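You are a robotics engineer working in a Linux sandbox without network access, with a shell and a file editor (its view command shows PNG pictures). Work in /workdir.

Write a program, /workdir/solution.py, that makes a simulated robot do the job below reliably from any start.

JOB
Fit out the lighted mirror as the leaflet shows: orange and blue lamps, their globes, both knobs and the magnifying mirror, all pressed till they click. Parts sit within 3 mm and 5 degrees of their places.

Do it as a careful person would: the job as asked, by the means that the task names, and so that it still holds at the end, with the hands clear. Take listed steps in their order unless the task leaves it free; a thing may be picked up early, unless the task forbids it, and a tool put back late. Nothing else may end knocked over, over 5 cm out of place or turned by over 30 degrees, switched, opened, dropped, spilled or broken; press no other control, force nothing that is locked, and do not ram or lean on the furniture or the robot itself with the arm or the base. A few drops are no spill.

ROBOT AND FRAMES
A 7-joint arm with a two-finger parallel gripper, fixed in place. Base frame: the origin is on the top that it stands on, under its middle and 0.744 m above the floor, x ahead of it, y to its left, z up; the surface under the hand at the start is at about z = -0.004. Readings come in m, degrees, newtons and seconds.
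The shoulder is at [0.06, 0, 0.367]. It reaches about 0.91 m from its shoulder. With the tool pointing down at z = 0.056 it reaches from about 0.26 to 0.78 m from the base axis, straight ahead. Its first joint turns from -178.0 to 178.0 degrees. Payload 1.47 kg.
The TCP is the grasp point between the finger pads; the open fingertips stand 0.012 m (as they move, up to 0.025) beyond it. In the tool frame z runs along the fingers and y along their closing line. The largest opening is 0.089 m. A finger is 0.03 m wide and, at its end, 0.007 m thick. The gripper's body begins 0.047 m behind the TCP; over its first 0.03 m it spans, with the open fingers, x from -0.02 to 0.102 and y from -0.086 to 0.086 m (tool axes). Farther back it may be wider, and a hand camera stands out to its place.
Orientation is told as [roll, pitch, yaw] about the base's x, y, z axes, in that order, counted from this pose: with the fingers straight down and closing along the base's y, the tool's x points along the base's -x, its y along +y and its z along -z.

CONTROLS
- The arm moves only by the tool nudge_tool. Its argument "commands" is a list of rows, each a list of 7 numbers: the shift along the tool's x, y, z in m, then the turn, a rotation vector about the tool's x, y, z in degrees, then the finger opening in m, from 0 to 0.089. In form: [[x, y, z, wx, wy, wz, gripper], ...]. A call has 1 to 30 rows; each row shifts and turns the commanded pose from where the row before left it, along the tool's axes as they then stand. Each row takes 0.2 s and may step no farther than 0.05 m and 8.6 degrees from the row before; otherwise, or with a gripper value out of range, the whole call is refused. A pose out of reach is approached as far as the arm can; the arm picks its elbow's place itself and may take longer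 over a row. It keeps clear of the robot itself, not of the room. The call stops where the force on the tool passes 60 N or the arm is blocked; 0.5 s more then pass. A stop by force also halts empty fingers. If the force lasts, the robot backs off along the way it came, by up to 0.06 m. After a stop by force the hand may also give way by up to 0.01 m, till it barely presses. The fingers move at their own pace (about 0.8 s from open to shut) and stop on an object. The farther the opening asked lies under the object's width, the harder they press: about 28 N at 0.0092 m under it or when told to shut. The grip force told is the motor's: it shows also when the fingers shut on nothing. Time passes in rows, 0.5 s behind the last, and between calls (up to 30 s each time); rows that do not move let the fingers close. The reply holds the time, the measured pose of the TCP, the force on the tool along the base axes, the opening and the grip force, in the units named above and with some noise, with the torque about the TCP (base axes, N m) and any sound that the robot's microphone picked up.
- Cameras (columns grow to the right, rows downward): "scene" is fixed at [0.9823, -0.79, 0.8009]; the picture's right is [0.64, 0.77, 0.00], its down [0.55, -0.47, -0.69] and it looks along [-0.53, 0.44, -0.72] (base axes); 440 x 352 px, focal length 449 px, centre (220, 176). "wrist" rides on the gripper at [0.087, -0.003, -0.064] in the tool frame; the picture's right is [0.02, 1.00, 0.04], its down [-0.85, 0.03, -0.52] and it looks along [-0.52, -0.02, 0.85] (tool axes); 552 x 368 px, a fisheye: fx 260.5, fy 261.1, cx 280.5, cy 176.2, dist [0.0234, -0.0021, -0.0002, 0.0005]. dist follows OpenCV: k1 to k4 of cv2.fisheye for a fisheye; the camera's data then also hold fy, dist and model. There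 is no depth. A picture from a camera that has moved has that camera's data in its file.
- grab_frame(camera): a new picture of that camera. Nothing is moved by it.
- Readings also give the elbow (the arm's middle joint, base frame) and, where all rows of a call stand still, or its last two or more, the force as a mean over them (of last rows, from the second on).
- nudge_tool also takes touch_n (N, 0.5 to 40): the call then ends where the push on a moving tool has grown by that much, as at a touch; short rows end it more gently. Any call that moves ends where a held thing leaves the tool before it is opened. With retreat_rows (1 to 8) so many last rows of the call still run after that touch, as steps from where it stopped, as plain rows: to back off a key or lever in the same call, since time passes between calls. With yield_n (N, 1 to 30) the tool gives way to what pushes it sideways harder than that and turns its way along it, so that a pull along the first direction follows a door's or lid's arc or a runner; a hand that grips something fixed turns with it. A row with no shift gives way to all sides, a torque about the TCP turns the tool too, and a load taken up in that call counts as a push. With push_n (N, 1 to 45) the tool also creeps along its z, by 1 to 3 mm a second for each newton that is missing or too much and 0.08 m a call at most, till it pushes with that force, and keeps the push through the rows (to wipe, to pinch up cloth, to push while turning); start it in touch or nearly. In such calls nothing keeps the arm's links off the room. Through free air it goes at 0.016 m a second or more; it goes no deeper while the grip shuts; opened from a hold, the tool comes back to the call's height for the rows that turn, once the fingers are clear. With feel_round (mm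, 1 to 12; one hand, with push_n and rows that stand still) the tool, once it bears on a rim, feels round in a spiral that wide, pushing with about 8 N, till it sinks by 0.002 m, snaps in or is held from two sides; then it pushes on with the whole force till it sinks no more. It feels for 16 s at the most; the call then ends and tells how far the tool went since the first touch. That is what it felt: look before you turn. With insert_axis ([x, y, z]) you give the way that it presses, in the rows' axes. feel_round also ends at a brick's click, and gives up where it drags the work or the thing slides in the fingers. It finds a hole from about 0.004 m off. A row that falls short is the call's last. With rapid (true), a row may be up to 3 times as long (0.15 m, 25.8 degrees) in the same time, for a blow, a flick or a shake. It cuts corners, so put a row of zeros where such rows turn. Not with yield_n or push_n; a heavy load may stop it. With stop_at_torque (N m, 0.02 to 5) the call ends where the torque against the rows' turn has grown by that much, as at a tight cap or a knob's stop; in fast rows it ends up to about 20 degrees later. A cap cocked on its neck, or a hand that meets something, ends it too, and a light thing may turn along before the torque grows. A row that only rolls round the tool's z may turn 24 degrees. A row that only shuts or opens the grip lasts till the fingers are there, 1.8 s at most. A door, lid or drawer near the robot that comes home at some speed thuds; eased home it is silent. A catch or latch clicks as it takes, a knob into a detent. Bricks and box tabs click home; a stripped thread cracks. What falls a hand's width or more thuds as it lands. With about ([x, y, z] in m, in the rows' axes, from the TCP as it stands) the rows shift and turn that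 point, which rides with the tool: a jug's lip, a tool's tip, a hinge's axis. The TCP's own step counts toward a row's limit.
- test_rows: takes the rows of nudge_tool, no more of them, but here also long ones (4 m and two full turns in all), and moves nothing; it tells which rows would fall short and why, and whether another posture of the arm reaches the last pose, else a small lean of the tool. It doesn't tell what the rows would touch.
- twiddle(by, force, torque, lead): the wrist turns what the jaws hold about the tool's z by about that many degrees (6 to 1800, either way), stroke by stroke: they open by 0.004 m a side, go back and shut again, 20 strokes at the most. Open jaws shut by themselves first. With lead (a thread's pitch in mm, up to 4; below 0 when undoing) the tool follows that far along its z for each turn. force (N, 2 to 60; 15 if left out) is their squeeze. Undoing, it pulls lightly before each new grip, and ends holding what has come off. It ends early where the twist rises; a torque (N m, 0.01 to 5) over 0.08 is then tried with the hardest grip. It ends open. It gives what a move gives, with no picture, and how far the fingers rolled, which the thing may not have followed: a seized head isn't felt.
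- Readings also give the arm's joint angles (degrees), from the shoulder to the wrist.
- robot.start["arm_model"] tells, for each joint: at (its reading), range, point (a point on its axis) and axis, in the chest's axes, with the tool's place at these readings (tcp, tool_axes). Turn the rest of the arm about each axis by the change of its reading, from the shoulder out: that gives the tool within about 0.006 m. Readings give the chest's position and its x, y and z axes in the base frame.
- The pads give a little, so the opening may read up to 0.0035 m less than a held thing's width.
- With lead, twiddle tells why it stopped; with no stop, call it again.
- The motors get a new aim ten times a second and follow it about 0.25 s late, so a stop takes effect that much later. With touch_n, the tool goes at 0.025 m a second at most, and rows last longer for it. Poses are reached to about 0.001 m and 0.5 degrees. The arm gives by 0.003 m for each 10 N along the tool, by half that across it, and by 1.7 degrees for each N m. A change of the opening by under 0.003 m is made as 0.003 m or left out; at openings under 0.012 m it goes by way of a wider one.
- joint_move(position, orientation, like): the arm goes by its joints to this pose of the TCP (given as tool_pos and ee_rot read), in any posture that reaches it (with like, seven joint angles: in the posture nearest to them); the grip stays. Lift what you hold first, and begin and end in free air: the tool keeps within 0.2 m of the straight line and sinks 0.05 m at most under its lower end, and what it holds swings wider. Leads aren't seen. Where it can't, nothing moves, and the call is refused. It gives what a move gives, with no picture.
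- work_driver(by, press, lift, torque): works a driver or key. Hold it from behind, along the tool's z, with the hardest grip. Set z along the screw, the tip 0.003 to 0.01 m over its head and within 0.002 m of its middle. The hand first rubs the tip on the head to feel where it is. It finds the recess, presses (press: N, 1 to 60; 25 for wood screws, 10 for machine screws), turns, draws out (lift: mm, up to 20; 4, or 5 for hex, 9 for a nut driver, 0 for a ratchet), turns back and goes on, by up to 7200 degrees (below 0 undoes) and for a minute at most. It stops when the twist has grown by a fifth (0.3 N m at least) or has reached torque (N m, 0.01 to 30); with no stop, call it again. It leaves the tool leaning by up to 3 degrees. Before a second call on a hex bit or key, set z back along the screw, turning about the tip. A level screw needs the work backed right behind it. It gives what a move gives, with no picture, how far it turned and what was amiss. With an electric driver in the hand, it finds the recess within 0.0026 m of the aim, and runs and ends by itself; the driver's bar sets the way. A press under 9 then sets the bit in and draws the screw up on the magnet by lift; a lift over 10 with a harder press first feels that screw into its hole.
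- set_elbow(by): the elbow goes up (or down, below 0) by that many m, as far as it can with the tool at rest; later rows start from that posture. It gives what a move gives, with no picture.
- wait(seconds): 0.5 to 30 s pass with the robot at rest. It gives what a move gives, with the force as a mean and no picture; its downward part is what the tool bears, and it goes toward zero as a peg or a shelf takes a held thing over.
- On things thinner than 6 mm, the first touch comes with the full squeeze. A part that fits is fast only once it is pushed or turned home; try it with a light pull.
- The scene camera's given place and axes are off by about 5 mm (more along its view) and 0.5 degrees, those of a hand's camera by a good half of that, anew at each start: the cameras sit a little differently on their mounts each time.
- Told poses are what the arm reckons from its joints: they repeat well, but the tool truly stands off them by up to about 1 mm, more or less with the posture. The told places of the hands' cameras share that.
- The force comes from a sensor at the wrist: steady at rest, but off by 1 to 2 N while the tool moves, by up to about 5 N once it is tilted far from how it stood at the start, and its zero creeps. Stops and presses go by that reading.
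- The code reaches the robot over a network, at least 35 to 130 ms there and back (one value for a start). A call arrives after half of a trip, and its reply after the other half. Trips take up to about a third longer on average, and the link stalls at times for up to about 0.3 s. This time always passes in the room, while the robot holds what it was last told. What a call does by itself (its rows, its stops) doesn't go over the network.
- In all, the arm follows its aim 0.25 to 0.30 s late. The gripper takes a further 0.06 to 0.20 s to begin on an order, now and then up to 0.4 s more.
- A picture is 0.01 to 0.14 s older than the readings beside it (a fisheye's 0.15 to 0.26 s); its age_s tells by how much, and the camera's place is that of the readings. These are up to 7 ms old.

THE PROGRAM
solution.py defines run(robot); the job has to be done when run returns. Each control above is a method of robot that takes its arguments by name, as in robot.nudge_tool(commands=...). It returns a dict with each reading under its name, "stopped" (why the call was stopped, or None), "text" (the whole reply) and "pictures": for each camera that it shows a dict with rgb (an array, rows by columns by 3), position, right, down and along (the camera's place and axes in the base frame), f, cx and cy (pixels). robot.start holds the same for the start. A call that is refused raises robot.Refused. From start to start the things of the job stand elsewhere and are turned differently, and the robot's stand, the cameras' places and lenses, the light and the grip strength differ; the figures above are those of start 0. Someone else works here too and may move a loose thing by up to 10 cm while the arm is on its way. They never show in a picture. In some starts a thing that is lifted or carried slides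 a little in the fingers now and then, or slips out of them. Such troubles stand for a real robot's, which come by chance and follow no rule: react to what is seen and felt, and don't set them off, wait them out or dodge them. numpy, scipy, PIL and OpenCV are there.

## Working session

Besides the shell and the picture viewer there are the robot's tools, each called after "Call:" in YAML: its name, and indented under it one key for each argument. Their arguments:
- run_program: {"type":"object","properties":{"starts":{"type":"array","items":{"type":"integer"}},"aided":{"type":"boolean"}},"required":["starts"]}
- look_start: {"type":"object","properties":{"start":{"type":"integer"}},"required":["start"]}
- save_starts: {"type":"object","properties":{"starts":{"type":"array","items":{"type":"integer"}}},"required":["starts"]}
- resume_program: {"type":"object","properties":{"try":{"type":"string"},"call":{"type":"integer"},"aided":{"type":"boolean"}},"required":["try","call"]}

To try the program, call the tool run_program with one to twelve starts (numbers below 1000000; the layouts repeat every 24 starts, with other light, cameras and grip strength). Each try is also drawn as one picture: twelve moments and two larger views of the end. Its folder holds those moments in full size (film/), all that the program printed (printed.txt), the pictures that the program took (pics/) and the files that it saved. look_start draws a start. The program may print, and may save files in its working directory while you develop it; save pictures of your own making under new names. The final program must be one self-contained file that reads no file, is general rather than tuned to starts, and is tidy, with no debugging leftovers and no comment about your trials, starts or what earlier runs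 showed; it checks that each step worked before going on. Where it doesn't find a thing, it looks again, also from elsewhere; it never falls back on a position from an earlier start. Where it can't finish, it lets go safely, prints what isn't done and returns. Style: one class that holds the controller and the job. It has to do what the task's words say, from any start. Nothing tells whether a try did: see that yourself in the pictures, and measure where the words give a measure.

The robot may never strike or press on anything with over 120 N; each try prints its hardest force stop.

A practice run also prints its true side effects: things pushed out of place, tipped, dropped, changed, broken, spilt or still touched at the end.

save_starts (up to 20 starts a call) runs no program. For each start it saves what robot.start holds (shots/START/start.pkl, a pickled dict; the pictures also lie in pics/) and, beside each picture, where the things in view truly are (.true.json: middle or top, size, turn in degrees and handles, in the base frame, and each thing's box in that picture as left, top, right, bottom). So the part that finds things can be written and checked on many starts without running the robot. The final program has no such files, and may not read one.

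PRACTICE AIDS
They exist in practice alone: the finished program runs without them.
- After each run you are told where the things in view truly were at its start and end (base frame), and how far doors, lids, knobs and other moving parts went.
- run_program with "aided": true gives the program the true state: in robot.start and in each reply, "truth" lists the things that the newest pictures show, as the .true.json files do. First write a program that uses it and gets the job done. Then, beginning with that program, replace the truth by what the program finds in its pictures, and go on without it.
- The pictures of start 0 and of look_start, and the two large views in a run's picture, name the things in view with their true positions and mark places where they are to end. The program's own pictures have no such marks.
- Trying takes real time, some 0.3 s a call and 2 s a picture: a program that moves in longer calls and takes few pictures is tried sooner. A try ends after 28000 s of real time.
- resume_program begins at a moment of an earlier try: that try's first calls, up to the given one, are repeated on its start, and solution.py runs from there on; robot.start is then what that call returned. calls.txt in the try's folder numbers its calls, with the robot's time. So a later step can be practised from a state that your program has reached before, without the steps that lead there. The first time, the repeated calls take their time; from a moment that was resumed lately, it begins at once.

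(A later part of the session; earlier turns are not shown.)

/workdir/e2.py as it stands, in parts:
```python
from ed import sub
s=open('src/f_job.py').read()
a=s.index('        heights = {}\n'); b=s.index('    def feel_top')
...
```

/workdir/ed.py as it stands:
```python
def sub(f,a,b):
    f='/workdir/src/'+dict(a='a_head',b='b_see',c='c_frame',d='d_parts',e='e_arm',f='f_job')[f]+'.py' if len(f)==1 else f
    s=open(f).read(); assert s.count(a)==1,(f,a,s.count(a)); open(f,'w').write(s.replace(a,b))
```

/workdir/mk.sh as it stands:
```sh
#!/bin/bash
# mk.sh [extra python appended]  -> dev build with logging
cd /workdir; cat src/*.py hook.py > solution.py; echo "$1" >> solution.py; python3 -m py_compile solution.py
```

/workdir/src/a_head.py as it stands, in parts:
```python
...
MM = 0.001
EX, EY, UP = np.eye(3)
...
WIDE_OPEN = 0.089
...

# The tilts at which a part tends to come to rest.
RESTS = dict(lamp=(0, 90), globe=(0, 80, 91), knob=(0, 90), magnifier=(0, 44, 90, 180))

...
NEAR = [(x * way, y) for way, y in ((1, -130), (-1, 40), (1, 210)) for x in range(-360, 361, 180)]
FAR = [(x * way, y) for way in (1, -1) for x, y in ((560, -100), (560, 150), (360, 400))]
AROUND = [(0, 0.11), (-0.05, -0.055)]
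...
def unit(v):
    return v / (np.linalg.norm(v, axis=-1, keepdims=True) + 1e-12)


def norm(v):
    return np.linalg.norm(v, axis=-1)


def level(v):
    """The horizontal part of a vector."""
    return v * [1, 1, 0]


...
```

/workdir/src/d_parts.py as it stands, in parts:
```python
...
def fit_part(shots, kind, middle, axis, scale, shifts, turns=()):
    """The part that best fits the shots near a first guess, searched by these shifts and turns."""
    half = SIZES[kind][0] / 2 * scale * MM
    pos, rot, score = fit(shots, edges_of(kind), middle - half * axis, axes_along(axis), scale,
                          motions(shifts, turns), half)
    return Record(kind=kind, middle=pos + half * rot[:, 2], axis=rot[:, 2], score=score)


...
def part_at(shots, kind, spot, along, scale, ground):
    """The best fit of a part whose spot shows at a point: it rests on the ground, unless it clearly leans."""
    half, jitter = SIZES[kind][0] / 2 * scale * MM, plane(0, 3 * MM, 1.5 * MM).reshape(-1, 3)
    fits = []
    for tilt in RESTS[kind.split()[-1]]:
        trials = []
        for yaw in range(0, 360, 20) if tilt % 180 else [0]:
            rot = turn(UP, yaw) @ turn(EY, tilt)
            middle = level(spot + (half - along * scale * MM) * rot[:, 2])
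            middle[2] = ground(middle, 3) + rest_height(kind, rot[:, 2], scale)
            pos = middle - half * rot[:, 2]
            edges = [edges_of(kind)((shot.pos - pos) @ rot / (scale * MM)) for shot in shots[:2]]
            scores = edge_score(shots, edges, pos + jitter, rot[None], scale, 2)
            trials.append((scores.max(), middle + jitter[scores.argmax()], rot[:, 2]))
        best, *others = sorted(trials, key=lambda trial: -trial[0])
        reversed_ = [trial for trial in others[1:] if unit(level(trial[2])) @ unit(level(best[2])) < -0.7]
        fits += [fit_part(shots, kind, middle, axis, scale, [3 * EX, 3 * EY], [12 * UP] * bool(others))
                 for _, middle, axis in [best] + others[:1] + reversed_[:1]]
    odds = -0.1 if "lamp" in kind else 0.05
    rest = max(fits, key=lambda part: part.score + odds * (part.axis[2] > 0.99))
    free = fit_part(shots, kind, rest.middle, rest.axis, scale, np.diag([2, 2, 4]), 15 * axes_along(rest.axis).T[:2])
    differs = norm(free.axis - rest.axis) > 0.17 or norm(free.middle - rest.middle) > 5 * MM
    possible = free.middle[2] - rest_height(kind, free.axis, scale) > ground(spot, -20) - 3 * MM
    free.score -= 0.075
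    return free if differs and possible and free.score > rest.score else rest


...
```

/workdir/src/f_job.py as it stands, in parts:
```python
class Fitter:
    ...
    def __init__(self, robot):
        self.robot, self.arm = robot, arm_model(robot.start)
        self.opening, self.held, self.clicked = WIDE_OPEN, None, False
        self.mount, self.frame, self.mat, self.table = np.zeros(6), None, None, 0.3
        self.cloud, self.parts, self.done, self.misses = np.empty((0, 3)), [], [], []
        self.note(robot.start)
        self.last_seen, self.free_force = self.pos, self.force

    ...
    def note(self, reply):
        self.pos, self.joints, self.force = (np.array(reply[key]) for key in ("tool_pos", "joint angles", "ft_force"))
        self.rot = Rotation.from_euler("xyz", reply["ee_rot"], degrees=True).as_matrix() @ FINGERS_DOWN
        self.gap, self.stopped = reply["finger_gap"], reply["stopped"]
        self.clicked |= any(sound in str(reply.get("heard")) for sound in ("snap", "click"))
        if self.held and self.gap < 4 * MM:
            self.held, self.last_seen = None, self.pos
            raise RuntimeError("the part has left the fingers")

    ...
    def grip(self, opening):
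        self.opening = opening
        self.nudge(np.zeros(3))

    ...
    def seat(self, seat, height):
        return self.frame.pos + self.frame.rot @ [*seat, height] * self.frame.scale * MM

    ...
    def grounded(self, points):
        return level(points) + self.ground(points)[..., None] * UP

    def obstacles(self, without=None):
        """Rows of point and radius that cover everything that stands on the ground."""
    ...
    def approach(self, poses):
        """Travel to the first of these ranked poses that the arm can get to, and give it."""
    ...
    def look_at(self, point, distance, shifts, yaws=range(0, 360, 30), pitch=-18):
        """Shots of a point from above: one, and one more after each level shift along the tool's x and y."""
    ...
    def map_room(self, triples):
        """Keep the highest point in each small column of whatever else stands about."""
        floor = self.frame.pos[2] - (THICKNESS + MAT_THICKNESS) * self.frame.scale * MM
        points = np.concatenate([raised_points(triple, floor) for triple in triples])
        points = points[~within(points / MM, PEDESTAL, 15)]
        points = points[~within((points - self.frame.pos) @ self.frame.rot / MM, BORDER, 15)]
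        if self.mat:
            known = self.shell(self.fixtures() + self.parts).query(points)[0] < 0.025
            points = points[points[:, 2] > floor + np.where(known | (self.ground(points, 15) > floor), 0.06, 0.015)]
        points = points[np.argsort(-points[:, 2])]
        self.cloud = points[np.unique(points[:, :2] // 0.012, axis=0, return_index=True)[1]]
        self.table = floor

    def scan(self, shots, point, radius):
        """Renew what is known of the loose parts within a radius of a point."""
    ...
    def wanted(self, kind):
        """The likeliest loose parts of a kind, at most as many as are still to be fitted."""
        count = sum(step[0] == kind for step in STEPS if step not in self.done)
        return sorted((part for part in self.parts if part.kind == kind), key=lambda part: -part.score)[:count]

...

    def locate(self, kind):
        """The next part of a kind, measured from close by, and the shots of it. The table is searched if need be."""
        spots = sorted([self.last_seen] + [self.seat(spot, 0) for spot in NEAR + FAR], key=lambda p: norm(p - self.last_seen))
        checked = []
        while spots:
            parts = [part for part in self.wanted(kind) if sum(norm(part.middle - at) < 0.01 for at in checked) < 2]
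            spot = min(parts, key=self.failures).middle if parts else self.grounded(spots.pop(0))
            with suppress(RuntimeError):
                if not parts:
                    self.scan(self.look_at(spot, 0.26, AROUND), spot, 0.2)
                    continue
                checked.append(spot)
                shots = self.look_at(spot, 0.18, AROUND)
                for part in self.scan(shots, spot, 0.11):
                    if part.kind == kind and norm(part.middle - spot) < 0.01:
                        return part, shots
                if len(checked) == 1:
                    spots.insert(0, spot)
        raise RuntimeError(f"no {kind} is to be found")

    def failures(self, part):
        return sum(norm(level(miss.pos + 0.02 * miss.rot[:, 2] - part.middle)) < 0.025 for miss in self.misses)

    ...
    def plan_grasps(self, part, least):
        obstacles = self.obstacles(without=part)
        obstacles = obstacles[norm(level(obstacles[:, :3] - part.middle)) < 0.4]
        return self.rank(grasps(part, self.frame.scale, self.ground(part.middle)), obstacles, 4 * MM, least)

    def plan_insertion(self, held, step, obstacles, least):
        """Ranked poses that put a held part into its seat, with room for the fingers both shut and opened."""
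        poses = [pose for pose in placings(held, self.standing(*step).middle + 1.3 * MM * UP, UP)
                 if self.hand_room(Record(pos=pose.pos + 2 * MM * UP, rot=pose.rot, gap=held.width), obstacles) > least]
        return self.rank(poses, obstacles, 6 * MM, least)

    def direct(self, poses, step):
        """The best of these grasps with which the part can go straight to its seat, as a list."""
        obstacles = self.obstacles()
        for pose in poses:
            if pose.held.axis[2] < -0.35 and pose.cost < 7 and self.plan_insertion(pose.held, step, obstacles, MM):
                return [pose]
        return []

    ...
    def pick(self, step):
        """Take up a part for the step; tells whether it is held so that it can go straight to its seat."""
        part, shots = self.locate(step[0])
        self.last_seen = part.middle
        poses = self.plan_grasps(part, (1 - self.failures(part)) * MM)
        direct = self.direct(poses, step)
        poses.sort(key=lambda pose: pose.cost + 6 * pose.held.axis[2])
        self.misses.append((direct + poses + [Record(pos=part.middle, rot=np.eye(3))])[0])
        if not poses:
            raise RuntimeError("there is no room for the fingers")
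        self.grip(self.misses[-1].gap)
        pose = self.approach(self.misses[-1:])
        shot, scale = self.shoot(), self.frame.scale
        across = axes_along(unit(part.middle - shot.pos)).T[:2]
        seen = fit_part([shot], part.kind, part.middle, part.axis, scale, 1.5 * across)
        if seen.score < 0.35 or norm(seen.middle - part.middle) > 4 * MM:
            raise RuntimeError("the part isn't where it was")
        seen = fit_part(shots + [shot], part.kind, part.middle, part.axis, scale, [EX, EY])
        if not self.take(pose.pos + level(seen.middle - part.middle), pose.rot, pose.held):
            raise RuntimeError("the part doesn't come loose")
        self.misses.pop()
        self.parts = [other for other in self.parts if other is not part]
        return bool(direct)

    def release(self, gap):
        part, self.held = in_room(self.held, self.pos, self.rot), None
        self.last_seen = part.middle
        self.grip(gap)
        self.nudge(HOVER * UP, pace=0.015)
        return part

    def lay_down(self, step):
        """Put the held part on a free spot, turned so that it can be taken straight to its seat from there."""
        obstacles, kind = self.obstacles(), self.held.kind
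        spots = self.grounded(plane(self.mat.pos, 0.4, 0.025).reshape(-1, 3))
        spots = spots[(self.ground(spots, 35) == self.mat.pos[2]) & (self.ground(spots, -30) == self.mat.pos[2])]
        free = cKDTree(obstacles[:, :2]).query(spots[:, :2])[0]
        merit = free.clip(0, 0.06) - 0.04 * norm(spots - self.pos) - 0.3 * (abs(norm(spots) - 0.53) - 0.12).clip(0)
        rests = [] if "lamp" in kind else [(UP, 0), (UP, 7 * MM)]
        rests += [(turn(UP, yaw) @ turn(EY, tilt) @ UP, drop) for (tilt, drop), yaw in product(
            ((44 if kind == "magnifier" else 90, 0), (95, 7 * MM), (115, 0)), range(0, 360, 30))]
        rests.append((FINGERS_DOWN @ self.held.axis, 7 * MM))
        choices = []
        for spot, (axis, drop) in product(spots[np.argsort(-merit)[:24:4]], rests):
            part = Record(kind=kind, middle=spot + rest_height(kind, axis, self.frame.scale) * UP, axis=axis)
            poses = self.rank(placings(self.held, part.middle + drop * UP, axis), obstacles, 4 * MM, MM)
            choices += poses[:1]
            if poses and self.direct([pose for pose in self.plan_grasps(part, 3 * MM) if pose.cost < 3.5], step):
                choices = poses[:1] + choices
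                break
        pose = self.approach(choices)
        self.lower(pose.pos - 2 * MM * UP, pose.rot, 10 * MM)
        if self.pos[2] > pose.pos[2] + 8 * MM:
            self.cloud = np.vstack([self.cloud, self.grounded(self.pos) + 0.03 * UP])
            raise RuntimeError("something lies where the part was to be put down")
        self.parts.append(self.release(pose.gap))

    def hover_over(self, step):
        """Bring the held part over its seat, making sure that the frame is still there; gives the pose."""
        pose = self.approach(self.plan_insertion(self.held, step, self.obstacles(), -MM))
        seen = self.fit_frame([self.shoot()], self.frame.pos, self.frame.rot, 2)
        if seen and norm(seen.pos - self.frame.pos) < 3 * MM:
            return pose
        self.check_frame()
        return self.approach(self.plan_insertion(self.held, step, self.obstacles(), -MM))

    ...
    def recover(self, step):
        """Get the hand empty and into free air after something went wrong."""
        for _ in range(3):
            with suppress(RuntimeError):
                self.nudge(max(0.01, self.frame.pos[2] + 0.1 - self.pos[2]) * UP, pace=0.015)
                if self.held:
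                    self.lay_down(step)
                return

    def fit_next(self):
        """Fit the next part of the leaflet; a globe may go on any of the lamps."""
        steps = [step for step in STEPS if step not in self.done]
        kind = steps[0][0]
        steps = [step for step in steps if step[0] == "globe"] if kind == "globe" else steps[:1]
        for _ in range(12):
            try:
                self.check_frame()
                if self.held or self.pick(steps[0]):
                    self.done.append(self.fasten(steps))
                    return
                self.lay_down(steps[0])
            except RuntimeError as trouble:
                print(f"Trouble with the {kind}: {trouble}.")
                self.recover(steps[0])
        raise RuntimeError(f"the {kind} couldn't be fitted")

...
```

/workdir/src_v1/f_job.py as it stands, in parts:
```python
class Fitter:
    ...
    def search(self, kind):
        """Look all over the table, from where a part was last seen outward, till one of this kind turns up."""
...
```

```bash
cd /workdir && cat > e10.py <<'EOF'
from ed import sub
sub('a','''# The tilts at which a part tends to come to rest.
RESTS = dict(lamp=(0, 90), globe=(0, 80, 91), knob=(0, 90), magnifier=(0, 44, 90, 180))''','''# The tilts at which a part tends to come to rest, each with a handicap for how unlikely it is.
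LEANING = 0.075
RESTS = dict(lamp={0: 0.1, 65: LEANING, 90: 0, 115: LEANING}, globe={0: -0.04, 80: 0.01, 91: 0},
             knob={0: -0.04, 90: 0}, magnifier={0: 0, 44: 0, 90: 0, 180: 0})''')
sub('d','''    fits = []
    for tilt in RESTS[kind.split()[-1]]:''','''    fits = []
    for tilt, handicap in RESTS[kind.split()[-1]].items():''')
sub('d','''        reversed_ = [trial for trial in others[1:] if unit(level(trial[2])) @ unit(level(best[2])) < -0.7]
        fits += [fit_part(shots, kind, middle, axis, scale, [3 * EX, 3 * EY], [12 * UP] * bool(others))
                 for _, middle, axis in [best] + others[:1] + reversed_[:1]]
    odds = -0.1 if "lamp" in kind else 0.05
    rest = max(fits, key=lambda part: part.score + odds * (part.axis[2] > 0.99))
''','''        opposed = [trial for trial in others[1:] if unit(level(trial[2])) @ unit(level(best[2])) < -0.7]
        for _, middle, axis in [best] if handicap else [best] + others[:1] + opposed[:1]:
            part = fit_part(shots, kind, middle, axis, scale, [3 * EX, 3 * EY], [12 * UP] if others else [])
            fits.append((part.score - handicap, part))
    merit, rest = max(fits, key=lambda entry: entry[0])
''')
sub('d','''    free.score -= 0.075
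    return free if differs and possible and free.score > rest.score else rest
''','''    rest.score, free.score = min(merit, rest.score), free.score - LEANING
    return free if differs and possible and free.score > merit else rest
''')
sub('f','''        self.cloud = points[np.unique(points[:, :2] // 0.012, axis=0, return_index=True)[1]]
        self.table = floor
''','''        points = points[np.unique(points[:, :2] // 0.012, axis=0, return_index=True)[1]]
        self.cloud, self.table = points[cKDTree(points).query_ball_point(points, 0.035, return_length=True) > 3], floor
''')
s=open('src/f_job.py').read()
a=s.index('    def locate'); b=s.index('    def failures')
s=s[:a]+'''    def search(self, point):
        with suppress(RuntimeError):
            self.scan(self.look_at(self.grounded(point), 0.26, AROUND), point, 0.2)

    def locate(self, kind):
        """The next part of a kind, measured from close by, and the shots of it. The table is searched if need be."""
        places = 2 * sorted((self.seat(place, 0) for place in NEAR + FAR), key=lambda place: norm(place - self.lost_at))
        checked = []
        while places:
            parts = [part for part in self.wanted(kind) if sum(norm(part.middle - at) < 0.01 for at in checked) < 3]
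            if not parts:
                self.search(places.pop(0))
                continue
            spot = min(parts, key=self.failures).middle
            checked.append(spot)
            with suppress(RuntimeError):
                shots = self.look_at(spot, 0.18, AROUND)
                for part in self.scan(shots, spot, 0.11):
                    if part.kind == kind and norm(part.middle - spot) < 0.02:
                        return part, shots
            self.lost_at = spot
            self.search(spot)
        raise LookupError(f"no {kind} is to be found")

'''+s[b:]
open('src/f_job.py','w').write(s)
sub('f','self.last_seen, self.free_force = self.pos, self.force','self.lost_at, self.free_force = self.pos, self.force')
sub('f','self.held, self.last_seen = None, self.pos','self.held, self.lost_at = None, self.pos')
sub('f','''        self.last_seen = part.middle
        poses = self.plan_grasps(part, (1 - self.failures(part)) * MM)
        direct = self.direct(poses, step)
''','''        poses = self.plan_grasps(part, (1 - 2 * self.failures(part)) * MM)
        direct = self.direct(poses, step, MM) or self.direct(poses, step, min(MM, 3 * MM - self.leeway))
''')
sub('f','''        self.last_seen = part.middle
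        self.grip(gap)''','''        self.grip(gap)''')
sub('f','def direct(self, poses, step):','def direct(self, poses, step, least):')
sub('f','self.plan_insertion(pose.held, step, obstacles, MM):','self.plan_insertion(pose.held, step, obstacles, least):')
sub('f','if pose.cost < 3.5], step):','if pose.cost < 3.5], step, MM):')
sub('f','''        pose = self.approach(self.plan_insertion(self.held, step, self.obstacles(), -MM))''','''        pose = self.approach(self.plan_insertion(self.held, step, self.obstacles(), -MM - self.leeway))''')
sub('f','''        return self.approach(self.plan_insertion(self.held, step, self.obstacles(), -MM))''','''        return self.approach(self.plan_insertion(self.held, step, self.obstacles(), -MM - self.leeway))''')
sub('f','self.opening, self.held, self.clicked = WIDE_OPEN, None, False','self.opening, self.held, self.clicked, self.leeway = WIDE_OPEN, None, False, 0')
sub('f','''        for _ in range(12):
            try:
''','''        for attempt in range(16):
            self.leeway = attempt * MM
            try:
''')
sub('f','''        """Get the hand empty and into free air after something went wrong."""''','''        """After something went wrong: put down what the hand holds, or else see what lies under the hand."""''')
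sub('f','''                    self.lay_down(step)
                return
''','''                    self.lay_down(step)
                else:
                    self.search(self.pos)
                return
''')
sub('f','''        except RuntimeError as trouble:
            print(f"Stopped''','''        except (RuntimeError, LookupError, self.robot.Refused) as trouble:
            print(f"Stopped''')
EOF
python3 e10.py; ./mk.sh; grep -n last_seen src/*.py; (time python3 ev.py close 029_start4 029_start6 028_start18 028_start13 | grep -v "FALSE.*\(knob\|magnifier\).*az1.0 s0.[89]") 2>&1 | tail -40
```

```text
rt4 314 MISS blue lamp [473.  63.   4.] tilt 91 d81
rt4 358 MISS blue lamp [473.  63.   4.] tilt 91 d89
rt4 741 MISS globe [ 572. -587.   25.] tilt 0 d69
rt6 318 FALSE red knob [446. 192.   3.] az-0.0 s0.80
rt6 1056 FALSE globe [ 384. -558.   21.] az1.0 s0.77
rt6 1301 FALSE magnifier [325.   3.  12.] az0.3 s0.83
rt6 1365 FALSE red knob [447. 195.   3.] az0.0 s0.85
rt6 1365 FALSE red knob [419. 161.   3.] az0.0 s0.78
t18 519 FALSE globe [ 374. -484.   19.] az1.0 s0.74
t18 1109 POSE globe [ 352. -650.    8.] true tilt 92 got 80 d2
t18 1239 FALSE black knob [389. -23.   9.] az0.0 s0.80
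t18 1249 FALSE black knob [390. -24.   9.] az0.0 s0.80
t18 1394 FALSE red knob [451. 213.   1.] az0.0 s0.86
t18 1394 FALSE red knob [444. 256.   1.] az0.0 s0.85
t18 1514 FALSE magnifier [413.   5.  13.] az0.5 s0.71
t18 1555 FALSE globe [ 431. -409.   41.] az-0.0 s0.71
t18 1601 FALSE globe [415.  -5.  21.] az0.8 s0.69
blue lamp 27 mean [ 0.28  0.28  0.24 -1.    1.  ] sd [0.6  0.67 0.41 0.   9.85] score [0.68 0.76 0.83]
globe 25 mean [ 0.1   0.16  0.17 -0.6   0.67] sd [0.81 0.56 0.42 2.35 1.87] score [0.72 0.75 0.81]
orange lamp 19 mean [-0.07  0.01  0.17 -1.    1.26] sd [0.62 0.63 0.46 0.   5.14] score [0.7  0.73 0.82]

real	8m7.099s
user	14m18.350s
sys	0m0.829s
```

```bash
cd /workdir; ls; wc -l src/*.py; cat src/a_head.py; cat mk.sh; cat hook.py
```

```text
__pycache__
base.py
cal.pkl
cal2.pkl
cloud.pkl
d1.pkl
d2.pkl
dbg.py
dev.py
e1.py
e10.py
e2.py
e3.py
e4.py
e5.py
e6.py
e7.py
e8.py
e9.py
ed.py
ev.py
exp012.py
exp019.py
fitlib.py
gv.py
hook.py
ih.py
ins.py
inv.py
kin.py
mc.py
mk.sh
mont.py
moves.py
pics
pk.py
resume.py
runs
seg.sh
shots
solution.py
src
src_v1
src_v2
start0
t1.py
t10.py
t11.py
t12.py
t13.py
t14.py
t15.py
t16.py
t17.py
t18.py
t19.py
t2.py
t20.py
t21.py
t22.py
t3.py
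t30.py
t31.py
t32.py
t33.py
t34.py
t35.py
t36.py
t37.py
t38.py
t39.py
t4.py
t40.py
t41.py
t42.py
t5.py
t6.py
t7.py
t8.py
t9.py
up.py
v
vis.py
x1.py
x2.py
x3.py
x4.py
x5.py
  134 src/a_head.py
  130 src/b_see.py
  107 src/c_frame.py
  134 src/d_parts.py
  106 src/e_arm.py
  544 src/f_job.py
 1155 total
"""Fit out the lighted mirror: lamps, globes, knobs and the magnifying mirror."""
from contextlib import suppress
from functools import lru_cache
from itertools import product
from types import SimpleNamespace as Record

import cv2
import numpy as np
from scipy import ndimage
from scipy.optimize import least_squares
from scipy.spatial import cKDTree
from scipy.spatial.transform import Rotation

MM = 0.001
EX, EY, UP = np.eye(3)
LATTICE = np.array(list(product(np.linspace(-1, 1, 4), repeat=3)))
FINGERS_DOWN = np.diag([-1.0, 1.0, -1.0])
WIDE_OPEN = 0.089
HOVER = 0.05
CAMERA = np.array([0.087, -0.003, -0.064])
PEDESTAL, PEDESTAL_TOP, POST = (-200, 150, -145, 290), 0.115, (-0.145, 0.18)

# How the red, green and blue of a material stand out from grey surroundings.
TINTS = dict(air=(0, 0, 0), glass=(0, 0, 0), steel=(0, 0, 0), white=(0.15, 0.15, 0.15),
             brass=(0.5, 0.4, -0.9), orange=(0.9, 0, -0.9), blue=(-0.9, 0, 0.9), red=(0.9, -0.5, -0.4),
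             slate=(-0.25, -0.2, 0.05), black=(-0.3, -0.2, -0.15))

# Round things as stacks of tubes: (from, to, inner radius, outer radius, material), in mm at unit scale.
LAMP_FOOT = [(0, 9.7, 0, 4.6, "steel"), (9.7, 16.2, 0, 7.2, "white")]
SHAPES = {
    "orange lamp": LAMP_FOOT + [(16.2, 31.8, 0, 6.8, "orange"), (31.8, 34.8, 0, 4.8, "orange")],
    "blue lamp": LAMP_FOOT + [(16.2, 31.8, 0, 6.8, "blue"), (31.8, 34.8, 0, 4.8, "blue")],
    "globe": [(0, 10.4, 11.5, 14, "brass")],
    "red knob": [(0, 15.6, 0, 11.3, "red")],
    "black knob": [(0, 15.6, 0, 11.3, "black")],
    "magnifier": [(0, 12.2, 0, 9.5, "brass"), (12.2, 20.7, 0, 23, "brass"), (20.7, 20.8, 0, 20.6, "glass")],
    "socket": [(0, 1.5, 0, 15.8, "brass"), (1.5, 9.4, 0, 10.9, "brass"), (9.4, 9.7, 5.35, 10.3, "slate"),
               (9.4, 9.6, 0, 5.35, "black")],
    "pin": [(0, 11, 0, 2.6, "brass")],
}
BALL_AT, BALL_RADIUS, BALL_TINT = 23, 16.8, (-0.8, 0.3, 1.2)

# Length and greatest radius of the things that lie about.
SIZES = {"orange lamp": (34.8, 7.2), "blue lamp": (34.8, 7.2), "globe": (42, 18.3), "red knob": (16, 11.6),
         "black knob": (16, 11.6), "magnifier": (21, 23), "holder": (12, 7.8), "socket": (9.7, 10.9), "pin": (12, 3)}

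# The tilts at which a part tends to come to rest, each with a handicap for how unlikely it is.
LEANING = 0.075
RESTS = dict(lamp={0: 0.1, 65: LEANING, 90: 0, 115: LEANING}, globe={0: -0.04, 80: 0.01, 91: 0},
             knob={0: -0.04, 90: 0}, magnifier={0: 0, 44: 0, 90: 0, 180: 0})

# Where along a part the pads may take it, best first, and how far below that point they reach, in mm.
GRIPS = dict(lamp=((27, 30, 23, 17), (7, 4)), globe=((23, 28), (11, 6)), knob=((10, 14), (7, 2)),
             magnifier=((16.5,), (9, 3)))

# The spots that give things away from above, plainest first: kind, material, inner and outer radius,
# the spot's place along the thing's axis, the least likeness that is worth a fit, and the least score of that fit.
SPOTS = [("red knob", "red", 0, 11, 8, 0.4, 0.76), ("orange lamp", "orange", 0, 8, 25, 0.45, 0.6),
         ("blue lamp", "blue", 0, 8, 25, 0.45, 0.6), ("magnifier", "brass", 19, 23, 16, 0.22, 0.68),
         ("globe", "brass", 11, 14, 5, 0.12, 0.66), ("black knob", "black", 0, 11, 8, 0.3, 0.76),
         ("globe", "brass", 0, 9, 6, 0.35, 0.66), ("magnifier", "brass", 0, 18, 15, 0.3, 0.68)]

# Bounds on log(red / green) and log(green / blue) in the middle of a full spot.
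HUES = dict(red=((0.45, -0.4), (2, 0.35)), orange=((0.18, 0.38), (1, 2)), blue=((-1.2, -0.8), (-0.2, -0.1)),
            black=((-0.17, -0.3), (0.17, 0.1)), brass=((-0.05, 0.18), (0.32, 1)))

# The mirror frame, from the middle of its face: x to the right, y toward its top, in mm at unit scale.
BORDER, GLASS = (-134.5, 134.5, -120, 120), (-76, 76, -68.5, 61.5)
THICKNESS = 24.8
WARM = [(-106, 91.5), (106, 91.5), (-106, -43.1), (106, -43.1)]
COOL = [(-35.5, 91.5), (35.5, 91.5), (-106, 24.2), (106, 24.2)]
DIMMER, TONE, SWIVEL = (-81.4, -90.4), (-18.8, -90.5), (58.4, -94.8)

# The mat that the kit lies on, from its middle.
MAT, MAT_THICKNESS = (-327.5, 327.5, -158.5, 158.5), 8
HOLDERS = list(product((192.6, 240.4, 288), (-119, -66, -13)))[:-1]

# Where the table is looked at, in the frame's axes, and the camera's shifts between the shots of one place.
NEAR = [(x * way, y) for way, y in ((1, -130), (-1, 40), (1, 210)) for x in range(-360, 361, 180)]
FAR = [(x * way, y) for way in (1, -1) for x, y in ((560, -100), (560, 150), (360, 400))]
AROUND = [(0, 0.11), (-0.05, -0.055)]

# The leaflet's steps: part, seat, and the height of the part's foot over the face when it is home.
STEPS = ([("orange lamp", seat, 0) for seat in WARM] + [("blue lamp", seat, 0) for seat in COOL]
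         + [("globe", seat, 2) for seat in sorted(WARM + COOL, reverse=True)]
         + [("red knob", TONE, 0), ("black knob", DIMMER, 0), ("magnifier", SWIVEL, 0)])


def unit(v):
    return v / (np.linalg.norm(v, axis=-1, keepdims=True) + 1e-12)


def norm(v):
    return np.linalg.norm(v, axis=-1)


def level(v):
    """The horizontal part of a vector."""
    return v * [1, 1, 0]


def turn(axis, degrees):
    return Rotation.from_rotvec(np.asarray(axis) * np.radians(degrees)).as_matrix()


def heading(v):
    return np.degrees(np.arctan2(v[1], v[0]))


def within(xy, box, margin=0):
    return ((xy[..., :2] + margin > box[::2]) & (xy[..., :2] - margin < box[1::2])).all(-1)


def tool(yaw, pitch):
    """Tool axes: the wrist leans toward the heading yaw by pitch, which lifts the camera on the far side."""
    return turn(UP, yaw) @ turn(EY, pitch) @ FINGERS_DOWN


def fingertip(gap):
    """How far the fingertips stand beyond the TCP at this opening."""
    return MM * np.interp(gap / MM, [0, 15, 30, 45, 60, 75, 89], [24.3, 25, 24.7, 23.6, 20.8, 17, 12.2])


@lru_cache(maxsize=None)
def hand_boxes(gap):
    """Middles and half sizes, in tool axes, of the boxes that make up the hand; the pads come first."""
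    y, z = gap / MM / 2, fingertip(gap) / MM
    finger = [(-15, 15, y, y + 7, z - 42, z), (-9, 9, y + 7, y + 14, z - 52, z - 10),
              (-13, 13, y, y + 30, z - 70, z - 46), (-15, 15, 0, min(y + 52, 86), -95, z - 62)]
    boxes = [(a, b, side * c, side * d, e, f) for a, b, c, d, e, f in finger for side in (1, -1)]
    boxes += [(-22, 30, -54, 54, -100, -47), (-40, 40, -54, 54, -170, -90), (-60, -35, -25, 25, -123, -86),
              (30, 100, -8, 8, -105, -76), (82, 106, -16, 16, -85, -57), (100, 118, -16, 16, -95, -72)]
    ends = np.array(boxes).reshape(-1, 3, 2) * MM
    return ends.mean(2), np.ptp(ends, axis=2) / 2
#!/bin/bash
# mk.sh [extra python appended]  -> dev build with logging
cd /workdir; cat src/*.py hook.py > solution.py; echo "$1" >> solution.py; python3 -m py_compile solution.py


# ======== development logging (not part of the final program)
import pickle as _pk, time as _time, traceback as _tb, copy as _copy
np.set_printoptions(precision=1,suppress=True,linewidth=200)
_LOG=open('log.txt','w'); _T0=_time.time(); _SH=[]; _EV=[]; _N=[0]; _D=[0]
def LOG(*a): print('%4d %4d'%(_N[0],_time.time()-_T0),' '*_D[0],*a,file=_LOG,flush=True)
def _fmt(x):
    if isinstance(x,Record):
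        if hasattr(x,'kind'): return '%s@%s ax%s s%.2f l%.2f'%(x.kind,(x.middle*1e3).round(1),(x.axis*100).round().astype(int),getattr(x,'score',0),getattr(x,'like',0))
        if hasattr(x,'rgb'): return 'shot%d'%x.n
        if hasattr(x,'cost'): return 'pose%s yaw%d pitch%d roll%d gap%d cost%.1f room%.1f'%((x.pos*1e3).round(1),heading(x.rot[:,1])-90,np.degrees(np.arcsin(x.rot[2,0])),np.degrees(np.arcsin(x.rot[2,1])),x.gap*1e3,x.cost,x.room*1e3)
        return 'rec'
    if isinstance(x,np.ndarray): return str(x*1e3) if x.shape==(3,) else 'arr'
    if isinstance(x,(list,tuple)): return '['+', '.join(map(_fmt,x[:3 if len(x)<4 else 1]))+('..%d]'%len(x) if len(x)>3 else ']')
    return '%.4g'%x if isinstance(x,float) else str(x)[:60]
class _Spy:
    def __init__(s,r): s.r=r; s.start=r.start; s.Refused=r.Refused
    def __getattr__(s,n):
        def f(**k):
            try: o=getattr(s.r,n)(**k)
            except s.Refused as e: LOG('REFUSED',n,str(e)[:200],np.array(k.get('like',0))); raise
            _N[0]+=1
            if n=='grab_frame': s.last=o
            elif n!='wait' or o.get('heard'):
                extra=[l[:160] for l in o['text'].split('\n') if not l.startswith(('clock','tool_pos','ee_rot','ft_force','torque','finger_','joint angles','elbow','joints allow','chest','mean')) and 'as much as was asked' not in l]
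                dq=np.array(o['joint angles'])-k.get('like',o['joint angles'])
                LOG('.',n[:5],np.array(o['tool_pos'])*1e3,'F',np.array(o['ft_force']),'g%.1f'%(o['finger_gap']*1e3),np.array(o['joint angles']).astype(int) if n=='joint_move' else '','DQ%d'%abs(dq).max() if abs(dq).max()>15 else '','STOP' if o['stopped'] else '',*extra)
            return o
        return f
def _wrap(name):
    f=getattr(Fitter,name)
    def g(self,*a,**k):
        LOG('>',name,*map(_fmt,a)); _D[0]+=1
        if name in ('pick','fit_next','fasten','set_in','lay_down','scan','press'):
            _EV.append((name,_N[0],_copy.deepcopy({n:v for n,v in vars(self).items() if n!='robot'}),[[getattr(s,"n",s) for s in x] if isinstance(x,list) else x for x in a]))
        try: r=f(self,*a,**k)
        except Exception as e: _D[0]-=1; LOG('!',name,e); raise
        _D[0]-=1
        if name=='scan':
            for p in r: LOG('  ',_fmt(p))
        elif name=='look_in_hand' and hasattr(self,'seen'): LOG('< inhand',self.held.kind,(self.seen[0]-self.held.middle)*1e3,np.degrees(np.cross(self.held.axis,self.seen[1])),'%.2f'%self.seen[2])
        elif name=='survey': LOG('< frame',self.frame.pos*1e3,'%.1f %.3f'%(heading(self.frame.rot[:,0]),self.frame.scale),self.mount*1e3)
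        elif r is not None: LOG('<',name,_fmt(r))
        return r
    setattr(Fitter,name,g)
for _n in 'survey look_at approach scan locate pick take lay_down hover_over set_in find_catch fasten feel_top press recover fit_next check_frame map_room'.split():
    if hasattr(Fitter,_n): _wrap(_n)
_shoot=Fitter.shoot
def _sh(self):
    s=_shoot(self); s.n=_N[0]; o=self.robot.last
    c={k:v for k,v in o['pictures']['wrist'].items() if k!='rgb'}; c.update(p=self.pos,R=self.rot,gap=round(self.gap,3),n=s.n,truth=o.get('truth')); _SH.append(c); LOG('shot',s.n); return s
Fitter.shoot=_sh
_fit=fit
def fit(shots,ef,pos,rot,scale,spread,*a,**k):
    r=_fit(shots,ef,pos,rot,scale,spread,*a,**k); st=_tb.extract_stack(limit=3)
    if st[1].name=='fit_frame' or st[0].name=='pick': LOG('fit',st[1].name,(r[0]-pos)*1e3,'%.1fdeg'%np.degrees(Rotation.from_matrix(r[1]@rot.T).magnitude()),'s%.2f'%r[2])
    return r
def run(robot):
    try: Fitter(_Spy(robot)).run()
    except Exception: print(_tb.format_exc()[-900:])
    finally: _pk.dump((_SH,_EV),open('log.pkl','wb')); print('calls',_N[0],'secs',int(_time.time()-_T0))
```

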